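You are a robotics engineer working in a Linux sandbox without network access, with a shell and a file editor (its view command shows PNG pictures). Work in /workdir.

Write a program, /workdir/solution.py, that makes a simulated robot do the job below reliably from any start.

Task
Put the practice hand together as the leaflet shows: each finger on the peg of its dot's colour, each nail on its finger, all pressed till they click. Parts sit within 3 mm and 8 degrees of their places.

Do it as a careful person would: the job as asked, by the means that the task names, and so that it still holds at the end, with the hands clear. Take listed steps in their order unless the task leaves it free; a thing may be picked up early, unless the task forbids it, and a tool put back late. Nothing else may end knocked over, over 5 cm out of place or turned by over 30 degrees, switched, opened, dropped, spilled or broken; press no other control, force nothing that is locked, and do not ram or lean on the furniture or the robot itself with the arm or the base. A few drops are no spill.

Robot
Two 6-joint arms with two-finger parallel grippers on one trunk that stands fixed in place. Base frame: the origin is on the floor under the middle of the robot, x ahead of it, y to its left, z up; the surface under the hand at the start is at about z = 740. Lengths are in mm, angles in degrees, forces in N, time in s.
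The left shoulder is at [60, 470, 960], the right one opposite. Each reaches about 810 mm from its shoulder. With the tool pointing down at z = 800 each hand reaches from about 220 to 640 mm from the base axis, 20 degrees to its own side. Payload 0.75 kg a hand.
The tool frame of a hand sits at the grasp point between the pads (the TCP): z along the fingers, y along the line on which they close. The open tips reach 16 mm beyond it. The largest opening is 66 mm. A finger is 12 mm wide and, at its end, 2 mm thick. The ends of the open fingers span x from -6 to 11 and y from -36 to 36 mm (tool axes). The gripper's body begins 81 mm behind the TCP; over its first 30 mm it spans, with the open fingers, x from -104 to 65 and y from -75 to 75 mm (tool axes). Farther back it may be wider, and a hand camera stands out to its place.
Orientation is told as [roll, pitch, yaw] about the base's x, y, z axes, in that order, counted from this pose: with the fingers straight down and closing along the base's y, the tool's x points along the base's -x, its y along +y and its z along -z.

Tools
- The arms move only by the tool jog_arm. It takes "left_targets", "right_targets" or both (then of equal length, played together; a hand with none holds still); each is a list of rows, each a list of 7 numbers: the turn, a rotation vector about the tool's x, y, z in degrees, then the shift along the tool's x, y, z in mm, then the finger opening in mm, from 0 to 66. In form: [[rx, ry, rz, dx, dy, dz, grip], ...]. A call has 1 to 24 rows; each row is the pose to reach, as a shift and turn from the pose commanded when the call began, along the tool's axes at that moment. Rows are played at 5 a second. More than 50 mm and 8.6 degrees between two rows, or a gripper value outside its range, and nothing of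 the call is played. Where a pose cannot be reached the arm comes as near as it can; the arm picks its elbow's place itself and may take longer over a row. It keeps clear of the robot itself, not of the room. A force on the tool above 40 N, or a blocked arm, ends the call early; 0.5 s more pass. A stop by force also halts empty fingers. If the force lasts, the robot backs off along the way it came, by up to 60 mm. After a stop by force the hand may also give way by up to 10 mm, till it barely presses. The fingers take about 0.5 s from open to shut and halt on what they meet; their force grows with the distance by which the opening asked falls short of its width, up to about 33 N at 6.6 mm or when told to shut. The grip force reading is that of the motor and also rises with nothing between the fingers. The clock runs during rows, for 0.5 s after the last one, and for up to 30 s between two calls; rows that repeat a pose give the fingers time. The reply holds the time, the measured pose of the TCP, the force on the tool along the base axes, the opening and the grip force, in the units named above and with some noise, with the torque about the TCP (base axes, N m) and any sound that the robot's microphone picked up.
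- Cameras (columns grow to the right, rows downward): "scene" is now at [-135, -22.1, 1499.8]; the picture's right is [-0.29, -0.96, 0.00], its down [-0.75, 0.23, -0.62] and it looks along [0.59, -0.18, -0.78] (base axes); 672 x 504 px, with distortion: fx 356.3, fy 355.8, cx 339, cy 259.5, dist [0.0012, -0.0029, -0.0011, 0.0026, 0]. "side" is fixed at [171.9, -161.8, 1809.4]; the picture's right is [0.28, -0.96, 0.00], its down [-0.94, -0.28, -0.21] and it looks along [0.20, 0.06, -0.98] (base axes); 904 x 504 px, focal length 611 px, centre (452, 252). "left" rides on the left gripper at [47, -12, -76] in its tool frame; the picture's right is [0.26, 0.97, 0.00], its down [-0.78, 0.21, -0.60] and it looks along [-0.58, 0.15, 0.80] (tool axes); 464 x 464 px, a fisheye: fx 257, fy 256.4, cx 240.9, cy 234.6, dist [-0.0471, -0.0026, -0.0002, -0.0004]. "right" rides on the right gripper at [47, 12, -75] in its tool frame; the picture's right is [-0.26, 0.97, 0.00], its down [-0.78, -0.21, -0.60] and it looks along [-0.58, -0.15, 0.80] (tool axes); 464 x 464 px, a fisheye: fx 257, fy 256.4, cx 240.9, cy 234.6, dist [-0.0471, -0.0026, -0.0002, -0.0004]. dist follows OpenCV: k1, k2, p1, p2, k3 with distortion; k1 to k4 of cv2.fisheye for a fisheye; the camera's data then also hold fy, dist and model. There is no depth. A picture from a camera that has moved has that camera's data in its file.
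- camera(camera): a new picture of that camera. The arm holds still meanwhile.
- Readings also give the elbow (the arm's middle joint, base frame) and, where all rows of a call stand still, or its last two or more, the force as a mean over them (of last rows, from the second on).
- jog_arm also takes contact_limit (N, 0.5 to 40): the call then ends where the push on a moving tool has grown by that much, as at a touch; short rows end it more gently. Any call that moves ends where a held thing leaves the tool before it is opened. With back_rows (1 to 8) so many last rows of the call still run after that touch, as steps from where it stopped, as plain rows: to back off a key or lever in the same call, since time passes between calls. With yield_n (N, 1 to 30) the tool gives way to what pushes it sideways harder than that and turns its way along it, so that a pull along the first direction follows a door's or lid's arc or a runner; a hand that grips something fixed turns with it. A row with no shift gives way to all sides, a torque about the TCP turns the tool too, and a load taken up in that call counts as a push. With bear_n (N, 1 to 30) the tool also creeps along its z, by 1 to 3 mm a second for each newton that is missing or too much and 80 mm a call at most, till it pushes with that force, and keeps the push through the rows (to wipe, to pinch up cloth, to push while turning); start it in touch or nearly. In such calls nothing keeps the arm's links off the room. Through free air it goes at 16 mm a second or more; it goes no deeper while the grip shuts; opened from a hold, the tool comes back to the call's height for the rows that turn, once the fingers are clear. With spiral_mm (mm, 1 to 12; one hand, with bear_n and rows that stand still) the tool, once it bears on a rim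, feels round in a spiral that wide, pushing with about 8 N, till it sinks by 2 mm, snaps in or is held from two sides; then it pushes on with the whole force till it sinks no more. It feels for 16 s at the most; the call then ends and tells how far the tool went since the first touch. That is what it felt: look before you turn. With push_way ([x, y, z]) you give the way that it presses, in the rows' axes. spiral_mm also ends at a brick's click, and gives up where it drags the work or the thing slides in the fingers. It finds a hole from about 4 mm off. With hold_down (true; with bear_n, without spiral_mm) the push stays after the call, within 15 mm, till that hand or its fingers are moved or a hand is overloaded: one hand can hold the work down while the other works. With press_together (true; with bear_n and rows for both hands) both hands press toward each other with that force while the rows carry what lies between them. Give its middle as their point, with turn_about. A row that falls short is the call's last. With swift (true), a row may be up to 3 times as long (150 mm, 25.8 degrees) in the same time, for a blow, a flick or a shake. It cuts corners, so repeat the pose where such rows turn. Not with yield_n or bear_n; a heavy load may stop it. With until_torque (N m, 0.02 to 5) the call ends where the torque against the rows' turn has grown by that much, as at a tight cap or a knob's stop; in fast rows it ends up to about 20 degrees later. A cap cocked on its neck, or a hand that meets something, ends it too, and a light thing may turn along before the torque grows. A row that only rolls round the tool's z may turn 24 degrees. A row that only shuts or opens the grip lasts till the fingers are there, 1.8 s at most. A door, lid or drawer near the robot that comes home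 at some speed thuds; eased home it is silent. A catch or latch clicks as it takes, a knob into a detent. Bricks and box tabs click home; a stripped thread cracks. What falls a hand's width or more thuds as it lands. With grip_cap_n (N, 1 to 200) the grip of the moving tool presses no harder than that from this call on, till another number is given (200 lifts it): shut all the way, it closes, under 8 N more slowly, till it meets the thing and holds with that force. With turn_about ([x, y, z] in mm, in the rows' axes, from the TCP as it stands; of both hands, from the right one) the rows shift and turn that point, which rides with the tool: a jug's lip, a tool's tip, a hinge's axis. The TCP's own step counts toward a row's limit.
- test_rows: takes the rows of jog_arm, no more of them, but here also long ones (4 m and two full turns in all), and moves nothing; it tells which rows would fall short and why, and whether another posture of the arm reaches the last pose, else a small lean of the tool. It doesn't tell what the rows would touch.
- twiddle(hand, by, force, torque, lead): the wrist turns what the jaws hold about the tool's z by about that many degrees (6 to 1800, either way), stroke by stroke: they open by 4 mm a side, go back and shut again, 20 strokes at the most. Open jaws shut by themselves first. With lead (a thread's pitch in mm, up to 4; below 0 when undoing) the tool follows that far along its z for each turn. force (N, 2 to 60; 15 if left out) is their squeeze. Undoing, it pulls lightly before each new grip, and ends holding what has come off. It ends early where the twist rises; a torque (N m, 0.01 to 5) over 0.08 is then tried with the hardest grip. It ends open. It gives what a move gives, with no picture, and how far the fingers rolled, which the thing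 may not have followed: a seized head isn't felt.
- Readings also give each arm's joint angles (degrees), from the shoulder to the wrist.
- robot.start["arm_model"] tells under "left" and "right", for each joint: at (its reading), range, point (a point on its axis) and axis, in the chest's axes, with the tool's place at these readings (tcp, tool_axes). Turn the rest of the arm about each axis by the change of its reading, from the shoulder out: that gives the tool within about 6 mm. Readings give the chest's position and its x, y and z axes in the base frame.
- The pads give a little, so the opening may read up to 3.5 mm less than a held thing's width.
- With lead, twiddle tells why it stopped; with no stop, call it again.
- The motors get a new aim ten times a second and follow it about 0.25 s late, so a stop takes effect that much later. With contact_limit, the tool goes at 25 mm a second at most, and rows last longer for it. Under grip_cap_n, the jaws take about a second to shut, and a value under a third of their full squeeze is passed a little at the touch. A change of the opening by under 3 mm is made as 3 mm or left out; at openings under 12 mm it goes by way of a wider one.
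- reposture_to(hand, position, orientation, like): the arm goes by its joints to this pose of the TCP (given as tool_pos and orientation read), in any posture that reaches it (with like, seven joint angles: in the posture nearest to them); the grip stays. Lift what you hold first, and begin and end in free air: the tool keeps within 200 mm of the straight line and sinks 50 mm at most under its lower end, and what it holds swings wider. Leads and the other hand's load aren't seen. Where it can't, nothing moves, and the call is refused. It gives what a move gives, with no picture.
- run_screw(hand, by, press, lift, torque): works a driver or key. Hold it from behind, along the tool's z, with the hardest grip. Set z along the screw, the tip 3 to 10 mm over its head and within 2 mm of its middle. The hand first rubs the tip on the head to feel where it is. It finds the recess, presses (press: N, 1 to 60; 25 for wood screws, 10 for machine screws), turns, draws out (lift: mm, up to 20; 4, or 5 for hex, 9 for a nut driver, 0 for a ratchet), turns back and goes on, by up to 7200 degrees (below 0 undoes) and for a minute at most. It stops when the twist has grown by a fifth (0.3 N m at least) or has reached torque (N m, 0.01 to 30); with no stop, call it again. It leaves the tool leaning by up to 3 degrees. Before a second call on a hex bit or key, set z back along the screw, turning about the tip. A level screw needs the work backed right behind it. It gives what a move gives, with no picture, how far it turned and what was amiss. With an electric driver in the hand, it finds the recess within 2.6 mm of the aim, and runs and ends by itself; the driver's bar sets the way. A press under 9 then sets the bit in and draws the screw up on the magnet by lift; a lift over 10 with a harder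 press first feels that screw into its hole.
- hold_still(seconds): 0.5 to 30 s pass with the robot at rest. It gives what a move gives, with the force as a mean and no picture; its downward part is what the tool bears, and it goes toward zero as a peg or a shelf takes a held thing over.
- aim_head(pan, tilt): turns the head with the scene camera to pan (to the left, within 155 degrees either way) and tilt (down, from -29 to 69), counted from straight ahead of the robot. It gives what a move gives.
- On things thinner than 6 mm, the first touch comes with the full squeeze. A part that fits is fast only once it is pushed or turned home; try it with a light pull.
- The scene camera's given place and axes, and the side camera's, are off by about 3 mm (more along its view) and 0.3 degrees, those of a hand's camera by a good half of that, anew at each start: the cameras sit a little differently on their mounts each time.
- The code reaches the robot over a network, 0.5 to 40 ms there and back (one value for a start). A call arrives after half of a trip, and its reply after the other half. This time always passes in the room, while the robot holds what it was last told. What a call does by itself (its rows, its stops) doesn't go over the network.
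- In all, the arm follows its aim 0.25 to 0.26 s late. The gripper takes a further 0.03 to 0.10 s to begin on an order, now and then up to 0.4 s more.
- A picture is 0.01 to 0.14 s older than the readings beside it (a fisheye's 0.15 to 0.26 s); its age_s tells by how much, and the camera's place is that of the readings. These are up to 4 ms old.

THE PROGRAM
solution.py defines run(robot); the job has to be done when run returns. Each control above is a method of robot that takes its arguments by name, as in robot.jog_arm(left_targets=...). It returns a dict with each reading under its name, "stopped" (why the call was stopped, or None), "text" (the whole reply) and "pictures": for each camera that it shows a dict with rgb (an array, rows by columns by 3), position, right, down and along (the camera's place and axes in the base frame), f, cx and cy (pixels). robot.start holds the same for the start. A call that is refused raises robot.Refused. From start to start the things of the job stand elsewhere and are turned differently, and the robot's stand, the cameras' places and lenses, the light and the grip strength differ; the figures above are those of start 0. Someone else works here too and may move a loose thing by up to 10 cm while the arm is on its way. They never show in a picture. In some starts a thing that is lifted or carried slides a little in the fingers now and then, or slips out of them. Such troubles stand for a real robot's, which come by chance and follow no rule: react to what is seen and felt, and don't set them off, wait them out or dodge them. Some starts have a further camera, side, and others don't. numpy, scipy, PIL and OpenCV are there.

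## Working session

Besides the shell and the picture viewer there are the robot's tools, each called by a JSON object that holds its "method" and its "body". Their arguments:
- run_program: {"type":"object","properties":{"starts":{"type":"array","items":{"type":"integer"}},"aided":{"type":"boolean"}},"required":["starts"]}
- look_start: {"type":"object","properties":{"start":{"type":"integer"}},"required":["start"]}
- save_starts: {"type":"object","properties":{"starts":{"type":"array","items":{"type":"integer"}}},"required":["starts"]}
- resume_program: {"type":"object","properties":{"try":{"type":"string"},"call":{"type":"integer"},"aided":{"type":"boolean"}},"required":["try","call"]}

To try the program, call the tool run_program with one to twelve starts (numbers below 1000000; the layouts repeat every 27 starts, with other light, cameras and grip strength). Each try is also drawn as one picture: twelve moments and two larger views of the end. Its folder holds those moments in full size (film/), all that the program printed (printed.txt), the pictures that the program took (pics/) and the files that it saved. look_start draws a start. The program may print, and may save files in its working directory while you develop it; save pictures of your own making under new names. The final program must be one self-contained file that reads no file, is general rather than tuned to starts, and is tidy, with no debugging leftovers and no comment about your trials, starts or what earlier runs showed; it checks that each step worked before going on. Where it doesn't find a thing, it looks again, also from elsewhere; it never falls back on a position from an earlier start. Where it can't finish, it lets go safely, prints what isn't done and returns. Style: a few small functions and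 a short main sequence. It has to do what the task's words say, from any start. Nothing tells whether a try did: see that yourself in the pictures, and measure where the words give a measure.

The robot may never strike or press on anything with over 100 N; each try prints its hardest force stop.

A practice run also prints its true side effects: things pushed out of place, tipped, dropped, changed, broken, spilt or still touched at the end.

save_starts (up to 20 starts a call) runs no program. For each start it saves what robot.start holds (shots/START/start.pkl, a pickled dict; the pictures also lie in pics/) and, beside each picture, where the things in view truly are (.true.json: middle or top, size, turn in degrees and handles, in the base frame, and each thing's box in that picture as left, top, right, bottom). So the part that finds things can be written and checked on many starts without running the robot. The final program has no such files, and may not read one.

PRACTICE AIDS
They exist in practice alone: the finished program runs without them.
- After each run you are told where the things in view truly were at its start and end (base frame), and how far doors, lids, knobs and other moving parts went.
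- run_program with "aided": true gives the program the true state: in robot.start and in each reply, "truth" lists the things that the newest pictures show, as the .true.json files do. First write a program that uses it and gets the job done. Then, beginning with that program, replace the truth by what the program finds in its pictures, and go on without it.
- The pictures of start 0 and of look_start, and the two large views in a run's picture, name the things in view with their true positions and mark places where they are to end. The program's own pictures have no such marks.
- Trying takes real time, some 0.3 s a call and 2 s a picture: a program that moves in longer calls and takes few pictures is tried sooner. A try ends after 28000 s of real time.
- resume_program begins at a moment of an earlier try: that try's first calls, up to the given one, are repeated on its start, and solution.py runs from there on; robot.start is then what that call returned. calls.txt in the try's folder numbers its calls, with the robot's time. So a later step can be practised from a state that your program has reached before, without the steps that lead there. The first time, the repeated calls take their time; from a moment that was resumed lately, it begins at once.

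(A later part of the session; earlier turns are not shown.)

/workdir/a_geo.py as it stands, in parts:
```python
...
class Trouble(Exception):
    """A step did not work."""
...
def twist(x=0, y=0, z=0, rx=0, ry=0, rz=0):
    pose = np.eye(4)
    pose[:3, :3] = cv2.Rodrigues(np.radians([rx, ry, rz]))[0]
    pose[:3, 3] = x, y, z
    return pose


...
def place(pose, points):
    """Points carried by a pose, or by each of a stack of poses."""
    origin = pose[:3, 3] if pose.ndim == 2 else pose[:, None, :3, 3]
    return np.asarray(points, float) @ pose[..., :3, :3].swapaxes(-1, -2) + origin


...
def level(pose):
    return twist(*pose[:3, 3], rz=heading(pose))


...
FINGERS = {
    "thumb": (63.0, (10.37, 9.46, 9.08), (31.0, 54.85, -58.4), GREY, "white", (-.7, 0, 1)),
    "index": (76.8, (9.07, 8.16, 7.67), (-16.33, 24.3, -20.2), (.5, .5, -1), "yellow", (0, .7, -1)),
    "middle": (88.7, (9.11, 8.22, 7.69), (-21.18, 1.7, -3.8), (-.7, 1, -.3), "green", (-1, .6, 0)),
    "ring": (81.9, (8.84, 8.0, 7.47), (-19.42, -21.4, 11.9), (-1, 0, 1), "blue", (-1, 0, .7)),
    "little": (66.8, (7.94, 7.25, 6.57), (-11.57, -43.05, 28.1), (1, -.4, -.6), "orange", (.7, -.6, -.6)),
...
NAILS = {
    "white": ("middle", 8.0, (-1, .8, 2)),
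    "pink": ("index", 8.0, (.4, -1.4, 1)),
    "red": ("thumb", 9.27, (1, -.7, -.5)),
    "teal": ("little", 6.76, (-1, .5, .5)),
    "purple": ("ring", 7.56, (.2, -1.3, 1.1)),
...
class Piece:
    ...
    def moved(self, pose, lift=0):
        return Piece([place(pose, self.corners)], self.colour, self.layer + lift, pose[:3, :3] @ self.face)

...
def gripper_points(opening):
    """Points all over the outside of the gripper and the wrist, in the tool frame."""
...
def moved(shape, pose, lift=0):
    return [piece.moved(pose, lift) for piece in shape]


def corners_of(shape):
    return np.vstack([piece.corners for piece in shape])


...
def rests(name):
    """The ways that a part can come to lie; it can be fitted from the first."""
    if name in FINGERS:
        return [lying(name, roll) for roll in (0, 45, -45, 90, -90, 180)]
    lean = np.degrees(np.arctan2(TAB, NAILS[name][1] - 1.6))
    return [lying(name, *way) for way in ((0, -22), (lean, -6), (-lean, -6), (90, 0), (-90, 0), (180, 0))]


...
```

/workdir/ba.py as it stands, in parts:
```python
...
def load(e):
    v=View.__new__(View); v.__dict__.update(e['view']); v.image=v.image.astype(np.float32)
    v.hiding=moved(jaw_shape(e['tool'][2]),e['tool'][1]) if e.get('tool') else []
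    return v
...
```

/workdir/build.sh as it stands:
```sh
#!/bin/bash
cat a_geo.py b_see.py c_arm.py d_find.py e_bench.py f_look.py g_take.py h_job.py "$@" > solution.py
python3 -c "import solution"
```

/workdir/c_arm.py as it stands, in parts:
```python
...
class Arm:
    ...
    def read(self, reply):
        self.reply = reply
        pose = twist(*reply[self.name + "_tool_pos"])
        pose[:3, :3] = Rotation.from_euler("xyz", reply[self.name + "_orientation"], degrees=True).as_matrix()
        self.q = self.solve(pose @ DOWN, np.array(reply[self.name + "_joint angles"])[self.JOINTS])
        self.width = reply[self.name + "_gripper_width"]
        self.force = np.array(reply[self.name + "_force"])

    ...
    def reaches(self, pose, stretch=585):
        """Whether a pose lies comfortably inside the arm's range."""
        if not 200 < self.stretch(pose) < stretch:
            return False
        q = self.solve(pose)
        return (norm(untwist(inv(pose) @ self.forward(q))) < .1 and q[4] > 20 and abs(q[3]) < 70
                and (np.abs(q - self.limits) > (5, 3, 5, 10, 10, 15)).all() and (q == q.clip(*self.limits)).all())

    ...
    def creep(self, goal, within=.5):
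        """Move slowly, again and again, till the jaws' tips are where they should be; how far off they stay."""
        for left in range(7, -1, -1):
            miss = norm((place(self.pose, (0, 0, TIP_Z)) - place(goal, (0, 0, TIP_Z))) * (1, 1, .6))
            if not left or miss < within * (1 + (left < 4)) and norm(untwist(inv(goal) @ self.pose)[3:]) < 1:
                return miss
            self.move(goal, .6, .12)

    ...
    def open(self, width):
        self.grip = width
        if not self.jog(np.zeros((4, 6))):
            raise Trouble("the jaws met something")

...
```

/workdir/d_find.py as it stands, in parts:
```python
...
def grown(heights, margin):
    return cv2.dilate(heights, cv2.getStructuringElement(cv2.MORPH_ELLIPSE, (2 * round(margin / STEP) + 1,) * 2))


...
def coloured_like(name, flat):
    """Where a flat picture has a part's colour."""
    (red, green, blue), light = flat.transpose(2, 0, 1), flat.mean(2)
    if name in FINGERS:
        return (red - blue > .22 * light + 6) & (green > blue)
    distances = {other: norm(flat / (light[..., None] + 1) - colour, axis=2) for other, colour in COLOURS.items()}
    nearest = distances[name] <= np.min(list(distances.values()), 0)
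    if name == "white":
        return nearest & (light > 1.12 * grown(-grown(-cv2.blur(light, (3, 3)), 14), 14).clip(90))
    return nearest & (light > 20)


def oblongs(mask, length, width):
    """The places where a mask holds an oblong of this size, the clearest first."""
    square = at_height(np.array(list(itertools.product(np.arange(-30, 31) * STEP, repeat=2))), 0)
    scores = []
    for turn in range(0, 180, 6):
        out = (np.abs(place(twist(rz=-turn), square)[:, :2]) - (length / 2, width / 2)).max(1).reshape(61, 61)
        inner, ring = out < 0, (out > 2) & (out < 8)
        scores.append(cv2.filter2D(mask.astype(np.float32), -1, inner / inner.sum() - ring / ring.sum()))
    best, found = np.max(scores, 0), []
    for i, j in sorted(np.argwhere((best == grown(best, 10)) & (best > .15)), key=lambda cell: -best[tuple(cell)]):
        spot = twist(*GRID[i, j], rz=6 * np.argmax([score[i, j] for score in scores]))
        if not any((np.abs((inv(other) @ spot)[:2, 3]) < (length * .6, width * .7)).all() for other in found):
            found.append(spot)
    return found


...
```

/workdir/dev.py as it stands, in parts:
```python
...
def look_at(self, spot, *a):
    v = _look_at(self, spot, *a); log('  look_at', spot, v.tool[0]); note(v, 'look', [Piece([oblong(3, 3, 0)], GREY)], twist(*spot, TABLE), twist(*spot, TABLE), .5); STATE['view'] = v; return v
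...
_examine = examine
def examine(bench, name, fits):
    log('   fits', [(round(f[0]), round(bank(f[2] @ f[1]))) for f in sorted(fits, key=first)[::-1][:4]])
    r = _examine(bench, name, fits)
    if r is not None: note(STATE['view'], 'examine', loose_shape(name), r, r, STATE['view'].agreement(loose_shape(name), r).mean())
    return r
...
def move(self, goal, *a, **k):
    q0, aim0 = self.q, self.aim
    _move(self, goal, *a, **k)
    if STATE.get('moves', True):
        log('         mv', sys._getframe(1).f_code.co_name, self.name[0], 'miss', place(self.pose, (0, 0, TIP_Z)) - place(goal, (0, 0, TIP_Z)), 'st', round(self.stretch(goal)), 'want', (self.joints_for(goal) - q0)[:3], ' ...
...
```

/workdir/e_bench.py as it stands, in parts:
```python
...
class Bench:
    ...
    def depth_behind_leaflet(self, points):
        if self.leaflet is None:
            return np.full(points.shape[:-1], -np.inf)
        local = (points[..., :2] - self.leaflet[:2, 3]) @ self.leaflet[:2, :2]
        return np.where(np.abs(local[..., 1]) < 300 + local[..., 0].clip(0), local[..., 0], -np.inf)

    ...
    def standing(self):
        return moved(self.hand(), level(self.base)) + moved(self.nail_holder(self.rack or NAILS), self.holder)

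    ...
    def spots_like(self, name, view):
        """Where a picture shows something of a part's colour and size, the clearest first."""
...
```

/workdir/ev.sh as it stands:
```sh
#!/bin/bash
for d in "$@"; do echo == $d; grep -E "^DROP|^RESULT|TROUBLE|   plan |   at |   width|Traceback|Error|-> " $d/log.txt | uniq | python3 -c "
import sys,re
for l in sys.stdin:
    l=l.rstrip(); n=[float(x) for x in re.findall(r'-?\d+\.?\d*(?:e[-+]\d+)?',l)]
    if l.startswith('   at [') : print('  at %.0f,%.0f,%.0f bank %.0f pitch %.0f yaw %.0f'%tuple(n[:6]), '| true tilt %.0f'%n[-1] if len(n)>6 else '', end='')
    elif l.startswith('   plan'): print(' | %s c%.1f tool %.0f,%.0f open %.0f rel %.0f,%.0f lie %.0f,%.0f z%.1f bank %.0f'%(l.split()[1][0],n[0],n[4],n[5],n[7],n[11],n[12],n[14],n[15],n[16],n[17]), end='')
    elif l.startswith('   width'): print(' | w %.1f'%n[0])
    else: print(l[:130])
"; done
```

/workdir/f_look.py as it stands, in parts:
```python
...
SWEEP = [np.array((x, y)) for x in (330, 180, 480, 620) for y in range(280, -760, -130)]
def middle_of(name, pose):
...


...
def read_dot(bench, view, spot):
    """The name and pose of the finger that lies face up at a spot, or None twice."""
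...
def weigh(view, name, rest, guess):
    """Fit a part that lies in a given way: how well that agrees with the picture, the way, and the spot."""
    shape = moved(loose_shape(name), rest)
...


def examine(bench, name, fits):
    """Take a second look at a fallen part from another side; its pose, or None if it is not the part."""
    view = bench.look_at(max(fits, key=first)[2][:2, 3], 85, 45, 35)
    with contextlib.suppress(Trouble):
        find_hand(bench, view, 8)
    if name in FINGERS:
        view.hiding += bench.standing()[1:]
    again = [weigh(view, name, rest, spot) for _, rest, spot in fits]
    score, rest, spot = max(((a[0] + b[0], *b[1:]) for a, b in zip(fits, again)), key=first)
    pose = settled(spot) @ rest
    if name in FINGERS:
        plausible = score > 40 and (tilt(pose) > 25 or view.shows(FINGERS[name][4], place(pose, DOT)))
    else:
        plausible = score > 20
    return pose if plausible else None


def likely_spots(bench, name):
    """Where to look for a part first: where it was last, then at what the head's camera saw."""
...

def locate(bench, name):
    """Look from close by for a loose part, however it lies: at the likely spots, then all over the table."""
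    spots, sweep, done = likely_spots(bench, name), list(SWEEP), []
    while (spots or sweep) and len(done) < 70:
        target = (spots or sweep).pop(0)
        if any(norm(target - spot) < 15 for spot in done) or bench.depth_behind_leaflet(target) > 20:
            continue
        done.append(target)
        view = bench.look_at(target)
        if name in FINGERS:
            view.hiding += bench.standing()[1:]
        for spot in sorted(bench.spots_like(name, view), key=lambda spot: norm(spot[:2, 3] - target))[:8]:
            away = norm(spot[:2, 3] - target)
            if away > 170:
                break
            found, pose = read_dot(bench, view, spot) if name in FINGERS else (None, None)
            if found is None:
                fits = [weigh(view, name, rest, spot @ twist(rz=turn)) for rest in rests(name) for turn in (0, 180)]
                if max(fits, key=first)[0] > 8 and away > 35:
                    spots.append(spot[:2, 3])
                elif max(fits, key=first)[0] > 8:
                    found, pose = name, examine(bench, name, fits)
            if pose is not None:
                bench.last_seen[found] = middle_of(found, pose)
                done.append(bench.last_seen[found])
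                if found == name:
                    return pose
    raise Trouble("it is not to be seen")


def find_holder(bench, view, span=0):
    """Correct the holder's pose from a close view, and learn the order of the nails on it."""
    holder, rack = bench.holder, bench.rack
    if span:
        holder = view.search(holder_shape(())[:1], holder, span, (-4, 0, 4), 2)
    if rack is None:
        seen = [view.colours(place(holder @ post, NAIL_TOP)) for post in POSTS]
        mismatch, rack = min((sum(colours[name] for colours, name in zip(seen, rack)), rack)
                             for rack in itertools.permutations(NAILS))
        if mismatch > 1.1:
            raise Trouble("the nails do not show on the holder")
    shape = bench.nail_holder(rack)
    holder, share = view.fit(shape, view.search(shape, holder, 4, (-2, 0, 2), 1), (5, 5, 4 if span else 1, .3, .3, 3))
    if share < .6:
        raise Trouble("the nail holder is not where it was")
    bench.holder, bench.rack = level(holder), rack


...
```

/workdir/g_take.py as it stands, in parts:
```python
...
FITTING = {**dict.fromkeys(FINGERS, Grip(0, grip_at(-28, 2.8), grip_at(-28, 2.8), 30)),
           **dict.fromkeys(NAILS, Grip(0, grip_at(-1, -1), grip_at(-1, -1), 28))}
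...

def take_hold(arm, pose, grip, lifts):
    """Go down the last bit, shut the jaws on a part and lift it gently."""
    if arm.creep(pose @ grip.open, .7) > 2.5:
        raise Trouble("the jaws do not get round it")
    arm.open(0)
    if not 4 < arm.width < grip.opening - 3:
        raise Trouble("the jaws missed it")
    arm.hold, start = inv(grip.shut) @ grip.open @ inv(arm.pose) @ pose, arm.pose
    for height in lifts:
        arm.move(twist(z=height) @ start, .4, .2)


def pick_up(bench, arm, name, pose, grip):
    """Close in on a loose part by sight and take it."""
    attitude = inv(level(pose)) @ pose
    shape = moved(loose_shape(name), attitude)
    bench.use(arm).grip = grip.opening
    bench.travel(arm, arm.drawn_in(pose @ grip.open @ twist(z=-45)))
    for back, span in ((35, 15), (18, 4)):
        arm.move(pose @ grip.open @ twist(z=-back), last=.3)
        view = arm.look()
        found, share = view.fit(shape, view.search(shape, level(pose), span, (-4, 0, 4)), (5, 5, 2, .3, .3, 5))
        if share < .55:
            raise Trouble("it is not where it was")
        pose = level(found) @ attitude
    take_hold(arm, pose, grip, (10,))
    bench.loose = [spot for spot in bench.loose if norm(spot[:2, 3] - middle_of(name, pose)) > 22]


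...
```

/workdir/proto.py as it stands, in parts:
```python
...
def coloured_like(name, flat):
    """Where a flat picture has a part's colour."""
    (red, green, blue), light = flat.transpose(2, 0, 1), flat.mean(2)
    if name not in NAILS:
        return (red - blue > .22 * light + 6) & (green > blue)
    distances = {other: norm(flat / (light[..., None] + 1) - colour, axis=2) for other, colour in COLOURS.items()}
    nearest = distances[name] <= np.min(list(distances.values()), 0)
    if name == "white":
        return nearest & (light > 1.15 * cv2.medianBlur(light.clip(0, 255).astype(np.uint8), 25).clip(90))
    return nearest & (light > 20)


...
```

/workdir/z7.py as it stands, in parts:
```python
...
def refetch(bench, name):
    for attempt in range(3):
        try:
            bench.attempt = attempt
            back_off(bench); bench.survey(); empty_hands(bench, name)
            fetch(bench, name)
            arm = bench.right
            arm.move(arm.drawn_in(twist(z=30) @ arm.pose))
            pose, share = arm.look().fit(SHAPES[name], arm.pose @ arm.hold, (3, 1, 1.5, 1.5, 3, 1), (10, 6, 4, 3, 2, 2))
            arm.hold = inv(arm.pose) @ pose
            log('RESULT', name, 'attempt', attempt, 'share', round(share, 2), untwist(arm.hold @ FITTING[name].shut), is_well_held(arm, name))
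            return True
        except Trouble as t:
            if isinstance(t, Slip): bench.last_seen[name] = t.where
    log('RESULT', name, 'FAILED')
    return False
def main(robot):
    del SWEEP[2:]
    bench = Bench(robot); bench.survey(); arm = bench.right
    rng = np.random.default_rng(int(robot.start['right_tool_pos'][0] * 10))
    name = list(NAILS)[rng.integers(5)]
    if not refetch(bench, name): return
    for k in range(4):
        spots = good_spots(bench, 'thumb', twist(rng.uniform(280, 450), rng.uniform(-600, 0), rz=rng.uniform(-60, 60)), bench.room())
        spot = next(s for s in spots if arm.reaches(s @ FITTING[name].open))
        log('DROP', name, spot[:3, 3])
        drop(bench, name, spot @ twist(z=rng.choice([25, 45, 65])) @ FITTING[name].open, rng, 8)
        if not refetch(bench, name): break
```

View /workdir/view/a.png

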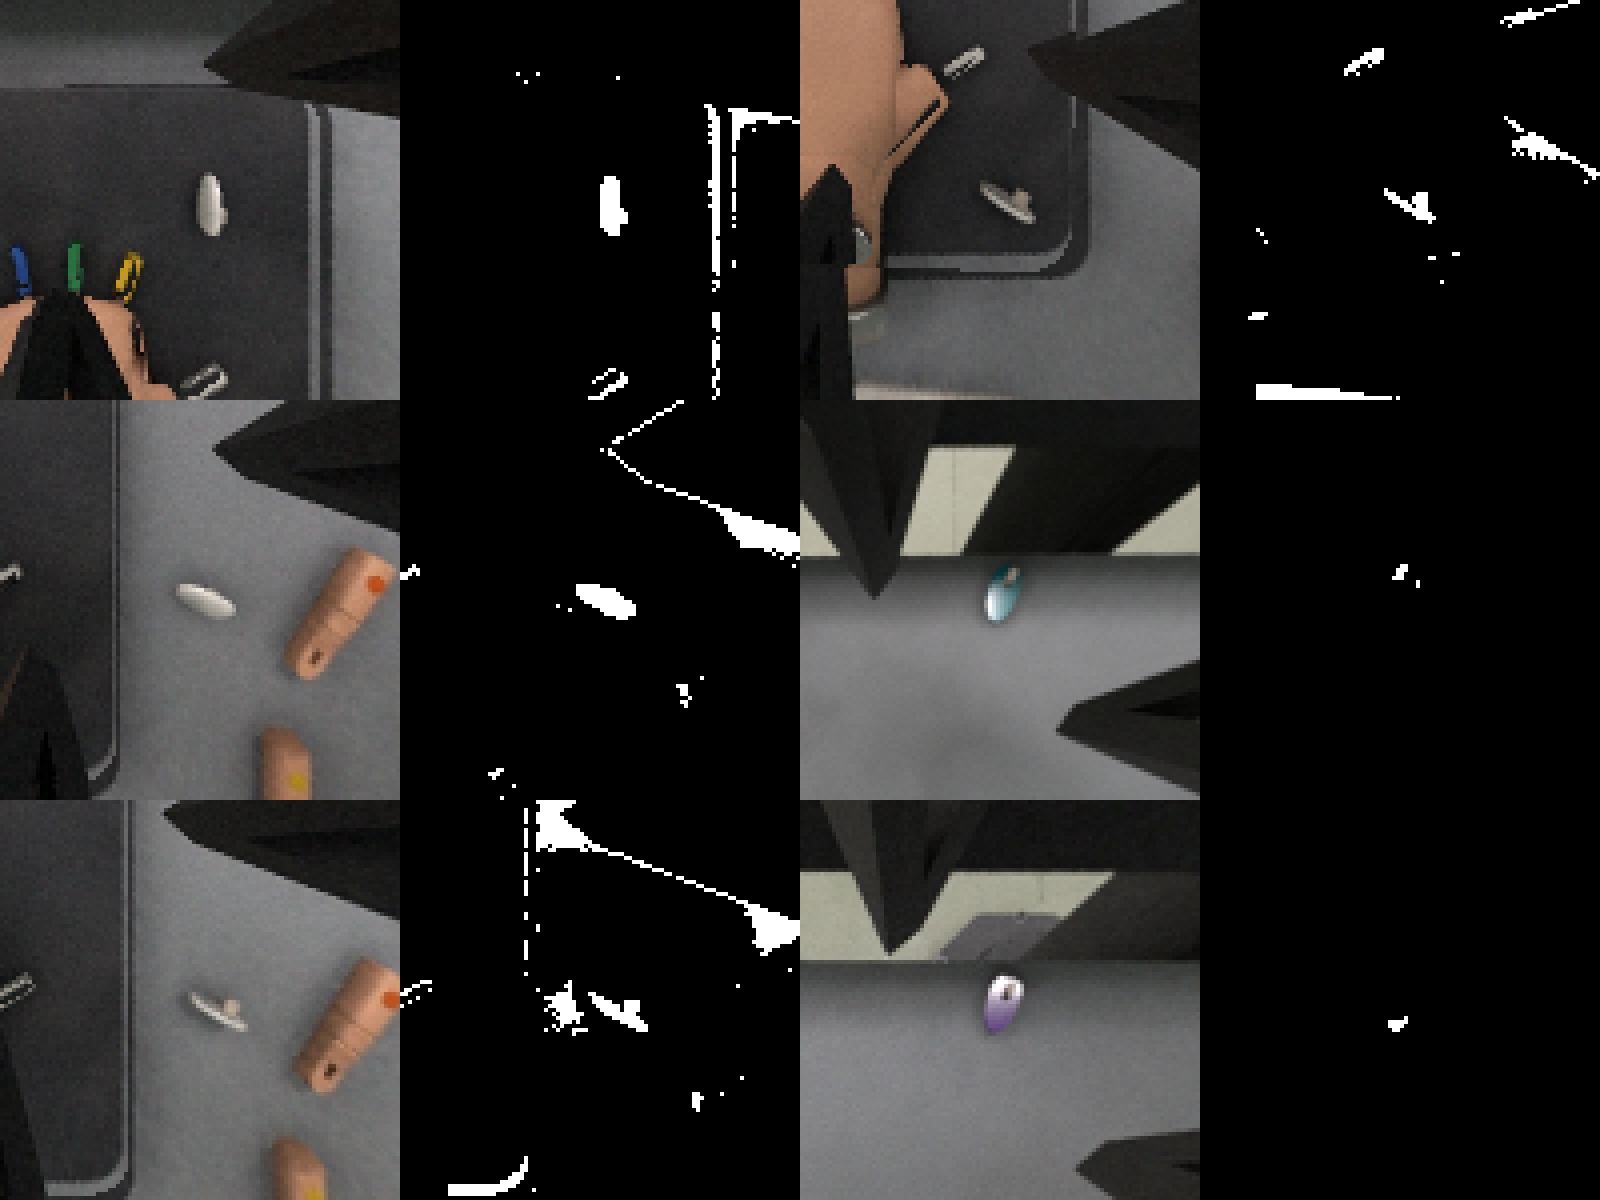

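```bash
cd /workdir && python3 - <<'E'
s=open('d_find.py').read()
s=s.replace("""        return nearest & (light > 1.12 * grown(-grown(-cv2.blur(light, (3, 3)), 14), 14).clip(90))
""","""        return nearest & (light > 1.15 * cv2.medianBlur(light.clip(0, 255).astype(np.uint8), 25).clip(90))
""")
s=s.replace("(best > .15)","(best > .2)")
open('d_find.py','w').write(s)
s=open('f_look.py').read()
s=s.replace('''def examine(bench, name, fits):
    """Take a second look at a fallen part from another side; its pose, or None if it is not the part."""
    view = bench.look_at(max(fits, key=first)[2][:2, 3], 85, 45, 35)
''','''def examine(bench, name, fits, swing):
    """Take a second look at a fallen part from another side; its pose, or None if it is not the part."""
    view = bench.look_at(max(fits, key=first)[2][:2, 3], 85, swing + (45 if swing < 30 else -45), 40)
''')
a=s.index('def locate('); b=s.index('def find_holder(')
s=s[:a]+'''def scan(bench, name, targets, swing):
    """Look at some spots from close by till a part is found, however it lies; its pose, or None."""
    done = []
    while targets and len(done) < 50:
        target, *targets = targets
        if any(norm(target - spot) < 15 for spot in done) or bench.depth_behind_leaflet(target) > 20:
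            continue
        done.append(target)
        view = bench.look_at(target, 120, swing)
        if name in FINGERS:
            view.hiding += bench.standing()[1:]
        for spot in sorted(bench.spots_like(name, view), key=lambda spot: norm(spot[:2, 3] - target))[:8]:
            away = norm(spot[:2, 3] - target)
            if away > 170:
                break
            found, pose = read_dot(bench, view, spot) if name in FINGERS else (None, None)
            if found is None:
                fits = [weigh(view, name, rest, spot @ twist(rz=turn)) for rest in rests(name) for turn in (0, 180)]
                if max(fits, key=first)[0] > 8 and away > 35:
                    targets.insert(len(targets) * (name in FINGERS), spot[:2, 3])
                elif max(fits, key=first)[0] > 8:
                    found, pose = name, examine(bench, name, fits, swing)
            if pose is not None:
                bench.last_seen[found] = middle_of(found, pose)
                done.append(bench.last_seen[found])
                if found == name:
                    return pose
    return None


def locate(bench, name):
    """Find a loose part: at the likely spots, there again from other sides, then all over the table."""
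    spots = likely_spots(bench, name)
    for targets, swing in ((spots, 0), (spots[:2], 65), (spots[:2], -65), (SWEEP, 0)):
        pose = scan(bench, name, targets, swing + (0, -25, 25)[bench.attempt % 3])
        if pose is not None:
            return pose
    raise Trouble("it is not to be seen")


'''+s[b:]
open('f_look.py','w').write(s)
s=open('g_take.py').read()
s=s.replace('''def take_hold(arm, pose, grip, lifts):
    """Go down the last bit, shut the jaws on a part and lift it gently."""
    if arm.creep(pose @ grip.open, .7) > 2.5:
        raise Trouble("the jaws do not get round it")
''','''def take_hold(arm, pose, grip, lifts, sink=0):
    """Go down the last bit, shut the jaws on a part and lift it gently."""
    if arm.creep(twist(z=sink / 2) @ pose @ grip.open, .7) > 2.5:
        raise Trouble("the jaws do not get round it")
    if sink:
        arm.move(twist(z=-sink) @ pose @ grip.open, .3, .15, touching=True)
''')
s=s.replace('''        if share < .55:
            raise Trouble("it is not where it was")
        pose = level(found) @ attitude
    take_hold(arm, pose, grip, (10,))
''','''        if share < (.55 if name in FINGERS else .45):
            raise Trouble("it is not where it was")
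        pose = level(found) @ attitude
    tips, underside = place(pose @ grip.open, gripper_points(grip.opening)), corners_of(moved(shape, level(pose)))
    on_the_floor = name in NAILS and tips[:, 2].min() < underside[:, 2].min() + 1.5
    take_hold(arm, pose, grip, (10,), 2.5 * on_the_floor)
''')
open('g_take.py','w').write(s)
s=open('dev.py').read()
s=s.replace("def examine(bench, name, fits):","def examine(bench, name, fits, *a):").replace("r = _examine(bench, name, fits)","r = _examine(bench, name, fits, *a)")
open('dev.py','w').write(s)
E
grep -n "range" start0/*.json 2>/dev/null | head -2; python3 - <<'E'
import pickle,glob
s=pickle.load(open(sorted(glob.glob('/workdir/shots/*/start.pkl'))[0],'rb'))
print(s['arm_model']['right']['range'],s['arm_model']['left']['range'])
E
./build.sh dev.py z7.py
```

```text
[[-175.0, 175.0], [-104.0, 70.0], [0.0, 0.0], [2.0, 178.0], [-175.0, 175.0], [-105.0, 126.0], [-175.0, 175.0]] [[-175.0, 175.0], [-104.0, 70.0], [0.0, 0.0], [2.0, 178.0], [-175.0, 175.0], [-105.0, 126.0], [-175.0, 175.0]]
```

```bash
cd /workdir && cp z7.py z8.py && python3 - <<'E'
s=open('z8.py').read()
s=s.replace("name = list(NAILS)[rng.integers(5)]","name = list(FINGERS)[rng.integers(5)]")
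s=s.replace("""        spot = next(s for s in spots if arm.reaches(s @ FITTING[name].open))
""","""        roll = rng.choice([-1, 1]) * rng.uniform(50, 85)
        spot = next(s for s in spots if arm.reaches(s @ twist(z=75) @ twist(rx=roll) @ FITTING[name].open))
""")
s=s.replace("spot @ twist(z=rng.choice([25, 45, 65])) @ FITTING[name].open","spot @ twist(z=75) @ twist(rx=roll) @ FITTING[name].open")
s=s.replace("range(4):\n        spots","range(3):\n        spots")
open('z8.py','w').write(s)
E
cat z5.py | head -40
```

```text
def truth_of(name):
    return next((t for t in STATE.get('truth', []) if name in t['name'] and 'nail' not in t['name']), None)
def main(robot):
    bench = Bench(robot); bench.survey(); arm = bench.right
    rng = np.random.default_rng(int(robot.start['right_tool_pos'][0] * 10))
    shots = []
    for name in FINGERS:
        try:
            bench.survey()
            fetch_finger(bench, name)
            goal = bench.seat(name) @ FINGER_GRIP
            f = rng.choice([.3, .6, .85, 1])
            goal[:3, 3] = arm.pose[:3, 3] * (1 - f) + goal[:3, 3] * f + np.r_[rng.normal(size=2) * 8, 0]
            goal[2, 3] = rng.choice([810, 825])
            goal = arm.drawn_in(goal @ twist(rz=rng.normal() * 15, ry=rng.normal() * 6))
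            bench.travel(arm, goal)
            arm.hold = None
            arm.grip = arm.width + 4
            arm.jog([[rng.normal() * 3, 0, 0, rng.normal() * 12, rng.normal() * 20, 0]])
            arm.relax()
            arm.grip = 66
            bench.travel(arm, bench.lookout(arm, goal[:3, 3]))
            v = arm.look(); t = truth_of(name)
            log('DROP', name, f, goal[:3, 3], t)
            shots.append((name, v, t))
            if t:
                bench.travel(arm, bench.lookout(arm, np.array(t['centre']), 85, 40, 35))
                shots.append((name, arm.look(), truth_of(name)))
        except Trouble:
            back_off(bench)
    bench.park(arm)
    shots.append(('scene', bench.link.picture('scene'), STATE['truth']))
    pickle.dump(([(n, v.__dict__ | dict(hiding=[]), t) for n, v, t in shots], bench.base, bench.holder), open('shots.pkl', 'wb'))
```

{"method": "run_program", "body": {"starts": [1000,1002,1004,1006], "aided": true}}

```text
start 1000: the program ran to its end; ended at 835 s after 413 calls; force stops 0; side effects: trainer middle nail is still touched; picture: runs/040_start1000/film.png
truly, at the start (base frame, mm): practice thumb middle [248.0, 152.0, 748.0], turned -140.0 degrees; red false nail middle [415.0, -537.0, 768.0], turned 4.0 degrees; practice index finger middle [509.0, -42.0, 748.0], turned 111.0 degrees; pink false nail middle [346.0, -441.0, 768.0], turned -34.0 degrees; practice middle finger middle [377.0, 195.0, 748.0], turned -28.0 degrees; white false nail middle [392.0, -506.0, 768.0], turned -50.0 degrees; practice ring finger middle [527.0, 46.0, 748.0], turned 56.0 degrees; purple false nail middle [438.0, -570.0, 768.0], turned -66.0 degrees; practice little finger middle [408.0, -17.0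, 748.0], turned 29.0 degrees; teal false nail middle [368.0, -472.0, 768.0], turned -82.0 degrees; practice hand base middle [370.0, -250.0, 766.0], turned -90.0 degrees
truly, at the end (base frame, mm): practice thumb middle [248.0, 152.0, 748.0], turned -140.0 degrees; red false nail middle [415.0, -537.0, 768.0], turned 4.0 degrees; practice index finger middle [509.0, -42.0, 748.0], turned 111.0 degrees; pink false nail middle [345.0, -441.0, 768.0], turned -34.0 degrees; practice middle finger middle [377.0, 195.0, 748.0], turned -28.0 degrees; white false nail middle [363.0, -91.0, 790.0], turned -57.0 degrees; practice ring finger middle [527.0, 46.0, 748.0], turned 56.0 degrees; purple false nail middle [438.0, -570.0, 768.0], turned -66.0 degrees; practice little finger middle [408.0, -17.0, 748.0], turned 29.0 degrees; teal false nail middle [368.0, -472.0, 768.0], turned -82.0 degrees; practice hand base middle [370.0, -250.0, 766.0], turned -90.0 degrees; practice hand leaflet middle [635.0, -373.0, 873.0], turned -97.0 degrees; nail holder middle [396.0, -502.0, 755.0], turned -54.0 degrees

start 1002: the program ran to its end; ended at 211 s after 108 calls; force stops 0; side effects: trainer little nail on the floor; picture: runs/040_start1002/film.png
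truly, at the start (base frame, mm): practice thumb middle [520.0, -171.0, 748.0], turned -174.0 degrees; red false nail middle [495.0, -725.0, 768.0], turned -27.0 degrees; practice index finger middle [579.0, 145.0, 748.0], turned 145.0 degrees; pink false nail middle [484.0, -607.0, 768.0], turned -65.0 degrees; practice middle finger middle [356.0, 58.0, 748.0], turned -153.0 degrees; white false nail middle [491.0, -687.0, 768.0], turned -81.0 degrees; practice ring finger middle [403.0, -65.0, 748.0], turned 79.0 degrees; purple false nail middle [498.0, -765.0, 768.0], turned -97.0 degrees; practice little finger middle [559.0, -51.0, 748.0], turned 120.0 degrees; teal false nail middle [488.0, -646.0, 768.0], turned -113.0 degrees; practice hand base middle [470.0, -350.0, 766.0], turned -90.0 degrees
truly, at the end (base frame, mm): practice thumb middle [520.0, -171.0, 748.0], turned -174.0 degrees; red false nail middle [496.0, -726.0, 768.0], turned -27.0 degrees; practice index finger middle [579.0, 145.0, 748.0], turned 145.0 degrees; pink false nail middle [485.0, -608.0, 768.0], turned -65.0 degrees; practice middle finger middle [356.0, 58.0, 748.0], turned -153.0 degrees; white false nail middle [492.0, -687.0, 768.0], turned -81.0 degrees; practice ring finger middle [403.0, -65.0, 748.0], turned 79.0 degrees; purple false nail middle [499.0, -766.0, 768.0], turned -97.0 degrees; practice little finger middle [559.0, -51.0, 748.0], turned 120.0 degrees; teal false nail middle [-874.0, -784.0, 5.0], turned -108.0 degrees; practice hand base middle [470.0, -350.0, 766.0], turned -90.0 degrees

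start 1004: the program ran to its end; ended at 397 s after 204 calls; force stops 0; side effects: trainer ring nail on the floor; picture: runs/040_start1004/film.png
truly, at the start (base frame, mm): practice thumb middle [621.0, -66.0, 748.0], turned -143.0 degrees; red false nail middle [474.0, -668.0, 768.0], turned -23.0 degrees; practice index finger middle [337.0, 158.0, 748.0], turned 89.0 degrees; pink false nail middle [454.0, -551.0, 768.0], turned -61.0 degrees; practice middle finger middle [516.0, -98.0, 748.0], turned 58.0 degrees; white false nail middle [466.0, -630.0, 768.0], turned -77.0 degrees; practice ring finger middle [378.0, 27.0, 748.0], turned -77.0 degrees; purple false nail middle [479.0, -708.0, 768.0], turned -93.0 degrees; practice little finger middle [295.0, -124.0, 748.0], turned 64.0 degrees; teal false nail middle [460.0, -590.0, 768.0], turned -109.0 degrees; practice hand base middle [470.0, -300.0, 766.0], turned -90.0 degrees; practice hand leaflet middle [798.0, -380.0, 873.0], turned -86.0 degrees; nail holder middle [472.0, -629.0, 755.0], turned -81.0 degrees
truly, at the end (base frame, mm): practice thumb middle [621.0, -66.0, 748.0], turned -143.0 degrees; red false nail middle [475.0, -669.0, 768.0], turned -23.0 degrees; practice index finger middle [337.0, 158.0, 748.0], turned 89.0 degrees; pink false nail middle [454.0, -552.0, 768.0], turned -61.0 degrees; practice middle finger middle [516.0, -98.0, 748.0], turned 58.0 degrees; white false nail middle [467.0, -630.0, 768.0], turned -77.0 degrees; practice ring finger middle [378.0, 27.0, 748.0], turned -77.0 degrees; purple false nail middle [-64.0, -204.0, 4.0], turned 137.0 degrees; practice little finger middle [295.0, -124.0, 748.0], turned 64.0 degrees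; teal false nail middle [461.0, -590.0, 768.0], turned -109.0 degrees; practice hand base middle [470.0, -300.0, 766.0], turned -90.0 degrees

start 1006: the program ran to its end; ended at 771 s after 365 calls; force stops 0; side effects: none; picture: runs/040_start1006/film.png
truly, at the start (base frame, mm): practice thumb middle [324.0, -13.0, 748.0], turned -26.0 degrees; red false nail middle [521.0, -546.0, 768.0], turned -1.0 degrees; practice index finger middle [300.0, 192.0, 748.0], turned 42.0 degrees; pink false nail middle [460.0, -444.0, 768.0], turned -39.0 degrees; practice middle finger middle [407.0, -12.0, 748.0], turned -7.0 degrees; white false nail middle [500.0, -512.0, 768.0], turned -55.0 degrees; practice ring finger middle [561.0, 158.0, 748.0], turned 49.0 degrees; purple false nail middle [541.0, -580.0, 768.0], turned -71.0 degrees; practice little finger middle [478.0, 271.0, 748.0], turned 152.0 degrees; teal false nail middle [480.0, -477.0, 768.0], turned -87.0 degrees; practice hand base middle [470.0, -200.0, 766.0], turned -90.0 degrees
truly, at the end (base frame, mm): practice thumb middle [324.0, -13.0, 748.0], turned -26.0 degrees; red false nail middle [346.0, -704.0, 749.0], turned -1.0 degrees; practice index finger middle [300.0, 192.0, 748.0], turned 42.0 degrees; pink false nail middle [460.0, -444.0, 768.0], turned -39.0 degrees; practice middle finger middle [407.0, -12.0, 748.0], turned -7.0 degrees; white false nail middle [500.0, -512.0, 768.0], turned -55.0 degrees; practice ring finger middle [561.0, 158.0, 748.0], turned 49.0 degrees; purple false nail middle [540.0, -580.0, 768.0], turned -71.0 degrees; practice little finger middle [478.0, 271.0, 748.0], turned 152.0 degrees; teal false nail middle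 [480.0, -477.0, 768.0], turned -87.0 degrees; practice hand base middle [470.0, -200.0, 766.0], turned -90.0 degrees
```

```bash
cd /workdir && ./ev.sh runs/040_*; ./build.sh dev.py z8.py
```

```text
== runs/040_start1000
 | w 15.0
RESULT white attempt 0 share 0.59 [-0.71  0.12  0.96 -0.16  0.13  0.04] True
DROP white [ 300. -480.  740.]
  at 313,-480,746 bank 44 pitch -6 yaw 104 | true tilt 41 | r c1.3 tool 0,0 open 37 rel 6,-44 lie 335,-623 z747.4 bank 0 | w 26.9
TROUBLE the base is not where it was call 72
  at 337,-620,747 bank 0 pitch -22 yaw -148 | true tilt 22 | w 15.0
RESULT white attempt 0 share 0.36 [-2.37 -0.23  0.43  0.07  1.81 -0.4 ] True
DROP white [ 280. -280.  754.]
  at 253,-241,758 bank 180 pitch 0 yaw 134 | true tilt 180 | r c5.4 tool 0,45 open 45 rel -0,-55 lie 401,-74 z748.2 bank 80TROUBLE the jaws missed it call 107
  at 252,-265,758 bank 180 pitch 0 yaw 131 | true tilt 180 | r c3.7 tool 0,30 open 37 rel -0,-60 lie 326,-178 z767.7 bank 90 | w 26.9
  at 328,-178,762 bank 90 pitch 0 yaw -1 | true tilt 90 | r c1.1 tool 0,0 open 37 rel 0,-45 lie 344,-76 z746.6 bank 45 | w 26.9
  at 345,-76,746 bank 44 pitch -6 yaw 27 | true tilt 44 | r c1.6 tool 0,0 open 37 rel 6,-44 lie 345,-77 z747.4 bank 0 | w 26.9
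  at 345,-80,747 bank 0 pitch -22 yaw 24 | true tilt 22 | w 15.0
RESULT white attempt 1 share 0.59 [-0.05 -0.21 -0.06  0.5  -0.34 -0.12] True
DROP white [ 360. -580.  740.]
TROUBLE the base is not where it was call 211
  at 334,-566,744 bank 180 pitch 0 yaw 151 | true tilt 180 | r c3.2 tool 0,30 open 37 rel 0,-60 lie 394,-682 z751.8 bank 90 | w 26.9
TROUBLE the base is not where it was call 235
  at 395,-668,744 bank 180 pitch 0 yaw 180 | true tilt 180 | r c3.2 tool 0,30 open 37 rel 0,-60 lie 426,-702 z751.8 bank -90 | w 26.9
TROUBLE the base is not where it was call 259
  at 430,-688,744 bank 180 pitch 0 yaw -1 | true tilt 180 | r c3.3 tool 0,30 open 37 rel 0,-60 lie 426,-702 z752.7 bank -90 | w 26.9
TROUBLE the base is not where it was call 284
  at 426,-686,744 bank 180 pitch 0 yaw 2 | true tilt 180 | r c3.2 tool 0,30 open 37 rel 0,-60 lie 394,-702 z751.8 bank 90 | w 26.9
TROUBLE the base is not where it was call 308
  at 394,-702,748 bank 90 pitch 0 yaw 180 | true tilt 90 | r c1.3 tool 0,0 open 37 rel -0,-45 lie 394,-702 z745.7 bank 45 | w 26.9
TROUBLE the base is not where it was call 329
  at 394,-703,746 bank 44 pitch -6 yaw -177 | true tilt 44 | r c1.3 tool 0,0 open 37 rel 6,-44 lie 394,-700 z747.4 bank 0 | w 26.9
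TROUBLE it does not come to lie well call 344
TROUBLE the base is not where it was call 353
  at 398,-699,747 bank 0 pitch -22 yaw 174 | true tilt 22 | r c0.4 tool 0,0 open 27 rel 0,-13 lie 394,-700 z746.8 bank 0 | w 15.0
TROUBLE the base is not where it was call 374
  at 396,-700,747 bank 0 pitch -22 yaw -180 | true tilt 22 | w 15.0
RESULT white attempt 1 share 0.43 [-1.58  0.72  0.51  0.14  0.89  0.14] True
DROP white [380. -80. 740.]
  at 366,-88,747 bank 0 pitch -22 yaw 28 | true tilt 22 | w 15.0
RESULT white attempt 0 share 0.74 [ 0.67 -0.19  0.17  0.31  1.38  0.18] True
== runs/040_start1002
 | w 12.8
RESULT teal attempt 0 share 1.0 [-0.16 -0.1   0.32  0.11  0.77 -0.1 ] True
DROP teal [ 260. -180.  740.]
  at 237,-229,746 bank 51 pitch -6 yaw -150 | true tilt 48 | r c10.3 tool -16,-41 open 40 rel -21,9 lie 254,-220 z750.0 bank 0TROUBLE it slipped out of the jaws call 62
TROUBLE it is not to be seen call 91
TROUBLE it is not to be seen call 108
RESULT teal FAILED
== runs/040_start1004
 | w 14.3
RESULT purple attempt 0 share 0.97 [ 0.43 -0.02  0.63 -0.27  0.4  -0.19] True
DROP purple [ 400. -140.  740.]
  at 389,-134,746 bank -47 pitch -6 yaw 7 | true tilt 45 | r c1.3 tool 0,0 open 37 rel -7,-46 lie 385,-117 z747.5 bank 0 | w 26.8
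  at 384,-117,747 bank -0 pitch -22 yaw 37 | true tilt 22 | r c0.2 tool 0,0 open 27 rel 0,13 lie 385,-117 z746.8 bank 0 | w 14.3
  at 382,-119,747 bank 0 pitch -22 yaw 30 | true tilt 22 | r c0.2 tool 0,0 open 27 rel 0,13 lie 385,-117 z746.8 bank 0 | w 14.3
  at 382,-118,747 bank 0 pitch -22 yaw 29 | true tilt 22 | w 14.3
RESULT purple attempt 0 share 0.92 [ 0.73  0.04 -1.19  0.08  0.35 -0.23] True
DROP purple [ 280. -380.  740.]
  at 216,-391,744 bank -180 pitch 0 yaw -94 | true tilt 180 | r c6.7 tool 0,30 open 36 rel 0,-60 lie 566,-502 z751.8 bank -90TROUBLE it is not where it was call 139
  at 231,-463,744 bank 180 pitch 0 yaw -94 | true tilt 180 | r c4.2 tool 0,30 open 41 rel 0,-60 lie 346,-742 z751.8 bank -90TROUBLE the jaws missed it call 170
TROUBLE it is not to be seen call 204
RESULT purple FAILED
== runs/040_start1006
 | w 17.9
RESULT red attempt 0 share 1.0 [ 0.61 -0.08 -0.57 -0.09 -0.44  0.16] True
DROP red [ 280. -320.  740.]
  at 231,-305,744 bank 180 pitch 0 yaw 160 | true tilt 180 | r c2.2 tool 0,30 open 27 rel 0,30 lie 255,-297 z744.9 bank 180 | w 17.9
  at 254,-297,744 bank 180 pitch 0 yaw 149 | true tilt 180 | r c1.2 tool 0,15 open 27 rel 0,15 lie 255,-297 z744.9 bank 180 | w 17.9
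  at 255,-297,744 bank 180 pitch 0 yaw 150 | true tilt 180 | r c3.2 tool 0,30 open 37 rel 0,-60 lie 322,-746 z751.8 bank 90 | w 26.9
TROUBLE the base is not where it was call 118
  at 320,-748,749 bank 90 pitch 0 yaw -92 | true tilt 90 | r c1.0 tool 0,0 open 37 rel 0,-45 lie 322,-746 z746.6 bank 45 | w 26.9
TROUBLE the base is not where it was call 139
  at 323,-746,746 bank 39 pitch -6 yaw -89 | true tilt 36 | r c1.3 tool -0,0 open 37 rel -6,39 lie 320,-746 z747.1 bank 0 | w 26.9
TROUBLE the base is not where it was call 161
  at 320,-745,747 bank 0 pitch -22 yaw -91 | true tilt 22 | w 17.9
RESULT red attempt 0 share 1.0 [ 1.04 -0.14 -1.19  0.32 -0.66  0.4 ] True
DROP red [ 380. -540.  740.]
  at 383,-541,746 bank -39 pitch -6 yaw 16 | true tilt 36 | r c1.3 tool 0,0 open 37 rel 6,39 lie 385,-557 z747.1 bank 0 | w 26.9
  at 382,-552,746 bank -39 pitch -6 yaw 42 | true tilt 36 | r c1.3 tool 0,0 open 37 rel 6,39 lie 385,-557 z747.1 bank 0 | w 26.9
  at 383,-557,747 bank -0 pitch -22 yaw 32 | true tilt 22 | w 17.9
RESULT red attempt 0 share 1.0 [ 0.76 -0.08 -0.82 -0.24  0.41  0.14] True
DROP red [ 280. -280.  740.]
  at 238,-254,744 bank 180 pitch -0 yaw 147 | true tilt 180 | r c5.2 tool -0,30 open 45 rel 0,-60 lie 342,-706 z751.8 bank 90 | w 26.1
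TROUBLE the base is not where it was call 275
  at 330,-702,744 bank 180 pitch 0 yaw -91 | true tilt 180 | r c3.2 tool 0,30 open 37 rel 0,-60 lie 346,-702 z751.8 bank -90 | w 26.9
TROUBLE the base is not where it was call 298
   at None [([346.0, -704.0, 749.0], -1.0, 90)]
TROUBLE it is not to be seen call 328
TROUBLE it is not to be seen call 347
TROUBLE it is not to be seen call 365
RESULT red FAILED
```

{"method": "run_program", "body": {"starts": [1001,1003,1005,1007], "aided": true}}

```text
start 1001: the program ran to its end; ended at 628 s after 306 calls; force stops 1, the hardest at 40 N; side effects: trainer thumb is still touched; picture: runs/041_start1001/film.png
truly, at the start (base frame, mm): practice thumb middle [639.0, 135.0, 748.0], turned 174.0 degrees; red false nail middle [336.0, -493.0, 768.0], turned -66.0 degrees; practice index finger middle [320.0, 290.0, 748.0], turned 127.0 degrees; pink false nail middle [401.0, -394.0, 768.0], turned -104.0 degrees; practice middle finger middle [327.0, 123.0, 748.0], turned 9.0 degrees; white false nail middle [356.0, -460.0, 768.0], turned -120.0 degrees; practice ring finger middle [506.0, 89.0, 748.0], turned -137.0 degrees; purple false nail middle [312.0, -526.0, 768.0], turned -136.0 degrees; practice little finger middle [408.0, 95.0, 748.0], turned -68.0 degrees; teal false nail middle [380.0, -426.0, 768.0], turned -152.0 degrees; practice hand base middle [470.0, -150.0, 766.0], turned -90.0 degrees
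truly, at the end (base frame, mm): practice thumb middle [266.0, -597.0, 791.0], turned -48.0 degrees; red false nail middle [336.0, -489.0, 768.0], turned -66.0 degrees; practice index finger middle [320.0, 290.0, 748.0], turned 127.0 degrees; pink false nail middle [402.0, -390.0, 768.0], turned -104.0 degrees; practice middle finger middle [327.0, 123.0, 748.0], turned 9.0 degrees; white false nail middle [356.0, -455.0, 768.0], turned -120.0 degrees; practice ring finger middle [506.0, 89.0, 748.0], turned -137.0 degrees; purple false nail middle [313.0, -522.0, 768.0], turned -136.0 degrees; practice little finger middle [408.0, 95.0, 748.0], turned -68.0 degrees; teal false nail middle [380.0, -423.0, 768.0], turned -152.0 degrees; nail holder middle [361.0, -459.0, 755.0], turned -124.0 degrees

start 1003: the program ran to its end; ended at 155 s after 84 calls; force stops 0; side effects: none; picture: runs/041_start1003/film.png
truly, at the start (base frame, mm): practice thumb middle [284.0, 144.0, 748.0], turned 180.0 degrees; red false nail middle [282.0, -490.0, 768.0], turned -39.0 degrees; practice index finger middle [477.0, 283.0, 748.0], turned -57.0 degrees; pink false nail middle [295.0, -372.0, 768.0], turned -77.0 degrees; practice middle finger middle [235.0, -100.0, 748.0], turned -153.0 degrees; white false nail middle [285.0, -451.0, 768.0], turned -93.0 degrees; practice ring finger middle [422.0, 98.0, 748.0], turned 115.0 degrees; purple false nail middle [276.0, -530.0, 768.0], turned -109.0 degrees; practice little finger middle [435.0, -21.0, 748.0], turned 99.0 degrees; teal false nail middle [291.0, -410.0, 768.0], turned -125.0 degrees; practice hand base middle [420.0, -200.0, 766.0], turned -90.0 degrees; practice hand leaflet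 middle [696.0, -95.0, 873.0], turned -100.0 degrees; nail holder middle [291.0, -451.0, 755.0], turned -97.0 degrees
truly, at the end (base frame, mm): practice thumb middle [284.0, 144.0, 748.0], turned 180.0 degrees; red false nail middle [282.0, -490.0, 768.0], turned -39.0 degrees; practice index finger middle [477.0, 283.0, 748.0], turned -57.0 degrees; pink false nail middle [294.0, -372.0, 768.0], turned -74.0 degrees; practice middle finger middle [335.0, -375.0, 757.0], turned -141.0 degrees; white false nail middle [285.0, -451.0, 768.0], turned -93.0 degrees; practice ring finger middle [422.0, 98.0, 748.0], turned 115.0 degrees; purple false nail middle [276.0, -530.0, 768.0], turned -109.0 degrees; practice little finger middle [435.0, -21.0, 748.0], turned 99.0 degrees; teal false nail middle [291.0, -410.0, 768.0], turned -125.0 degrees; nail holder middle [291.0, -451.0, 755.0], turned -97.0 degrees; practice hand base middle [420.0, -200.0, 766.0], turned -90.0 degrees

start 1005: the program ran to its end; ended at 1157 s after 547 calls; force stops 2, the hardest at 47 N; side effects: trainer ring is still touched; picture: runs/041_start1005/film.png
truly, at the start (base frame, mm): practice thumb middle [409.0, 86.0, 748.0], turned -116.0 degrees; red false nail middle [316.0, -627.0, 768.0], turned -50.0 degrees; practice index finger middle [415.0, -93.0, 748.0], turned -70.0 degrees; pink false nail middle [352.0, -513.0, 768.0], turned -88.0 degrees; practice middle finger middle [595.0, -110.0, 748.0], turned -53.0 degrees; white false nail middle [327.0, -589.0, 768.0], turned -104.0 degrees; practice ring finger middle [515.0, -54.0, 748.0], turned -4.0 degrees; purple false nail middle [303.0, -664.0, 768.0], turned -120.0 degrees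; practice little finger middle [263.0, -106.0, 748.0], turned -22.0 degrees; teal false nail middle [340.0, -550.0, 768.0], turned -136.0 degrees; practice hand base middle [470.0, -300.0, 766.0], turned -90.0 degrees; nail holder middle [333.0, -590.0, 755.0], turned -108.0 degrees
truly, at the end (base frame, mm): practice thumb middle [412.0, 89.0, 748.0], turned -114.0 degrees; red false nail middle [322.0, -623.0, 768.0], turned -52.0 degrees; practice index finger middle [415.0, -93.0, 748.0], turned -70.0 degrees; pink false nail middle [362.0, -510.0, 768.0], turned -93.0 degrees; practice middle finger middle [595.0, -110.0, 748.0], turned -53.0 degrees; white false nail middle [335.0, -586.0, 768.0], turned -106.0 degrees; practice ring finger middle [266.0, -249.0, 792.0], turned -102.0 degrees; purple false nail middle [308.0, -660.0, 768.0], turned -123.0 degrees; practice little finger middle [263.0, -106.0, 748.0], turned -22.0 degrees; teal false nail middle [349.0, -548.0, 768.0], turned -138.0 degrees; practice hand base middle [470.0, -300.0, 766.0], turned -90.0 degrees; nail holder middle [340.0, -588.0, 755.0], turned -110.0 degrees

start 1007: the program ran to its end; ended at 575 s after 281 calls; force stops 0; side effects: trainer middle is still touched; picture: runs/041_start1007/film.png
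truly, at the start (base frame, mm): practice thumb middle [472.0, 9.0, 748.0], turned 18.0 degrees; red false nail middle [332.0, -543.0, 768.0], turned -69.0 degrees; practice index finger middle [350.0, 205.0, 748.0], turned -127.0 degrees; pink false nail middle [403.0, -447.0, 768.0], turned -107.0 degrees; practice middle finger middle [316.0, 6.0, 748.0], turned 106.0 degrees; white false nail middle [355.0, -511.0, 768.0], turned -123.0 degrees; practice ring finger middle [470.0, 158.0, 748.0], turned 132.0 degrees; purple false nail middle [308.0, -575.0, 768.0], turned -139.0 degrees; practice little finger middle [319.0, 80.0, 748.0], turned 115.0 degrees; teal false nail middle [380.0, -479.0, 768.0], turned -155.0 degrees; practice hand base middle [420.0, -200.0, 766.0], turned -90.0 degrees
truly, at the end (base frame, mm): practice thumb middle [472.0, 9.0, 748.0], turned 18.0 degrees; red false nail middle [332.0, -543.0, 768.0], turned -69.0 degrees; practice index finger middle [350.0, 205.0, 748.0], turned -127.0 degrees; pink false nail middle [403.0, -447.0, 768.0], turned -107.0 degrees; practice middle finger middle [258.0, -335.0, 789.0], turned -116.0 degrees; white false nail middle [355.0, -511.0, 768.0], turned -123.0 degrees; practice ring finger middle [470.0, 158.0, 748.0], turned 132.0 degrees; purple false nail middle [308.0, -575.0, 768.0], turned -139.0 degrees; practice little finger middle [319.0, 80.0, 748.0], turned 115.0 degrees; teal false nail middle [380.0, -479.0, 768.0], turned -155.0 degrees; nail holder middle [359.0, -514.0, 755.0], turned -127.0 degrees; practice hand base middle [420.0, -200.0, 766.0], turned -90.0 degrees
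```

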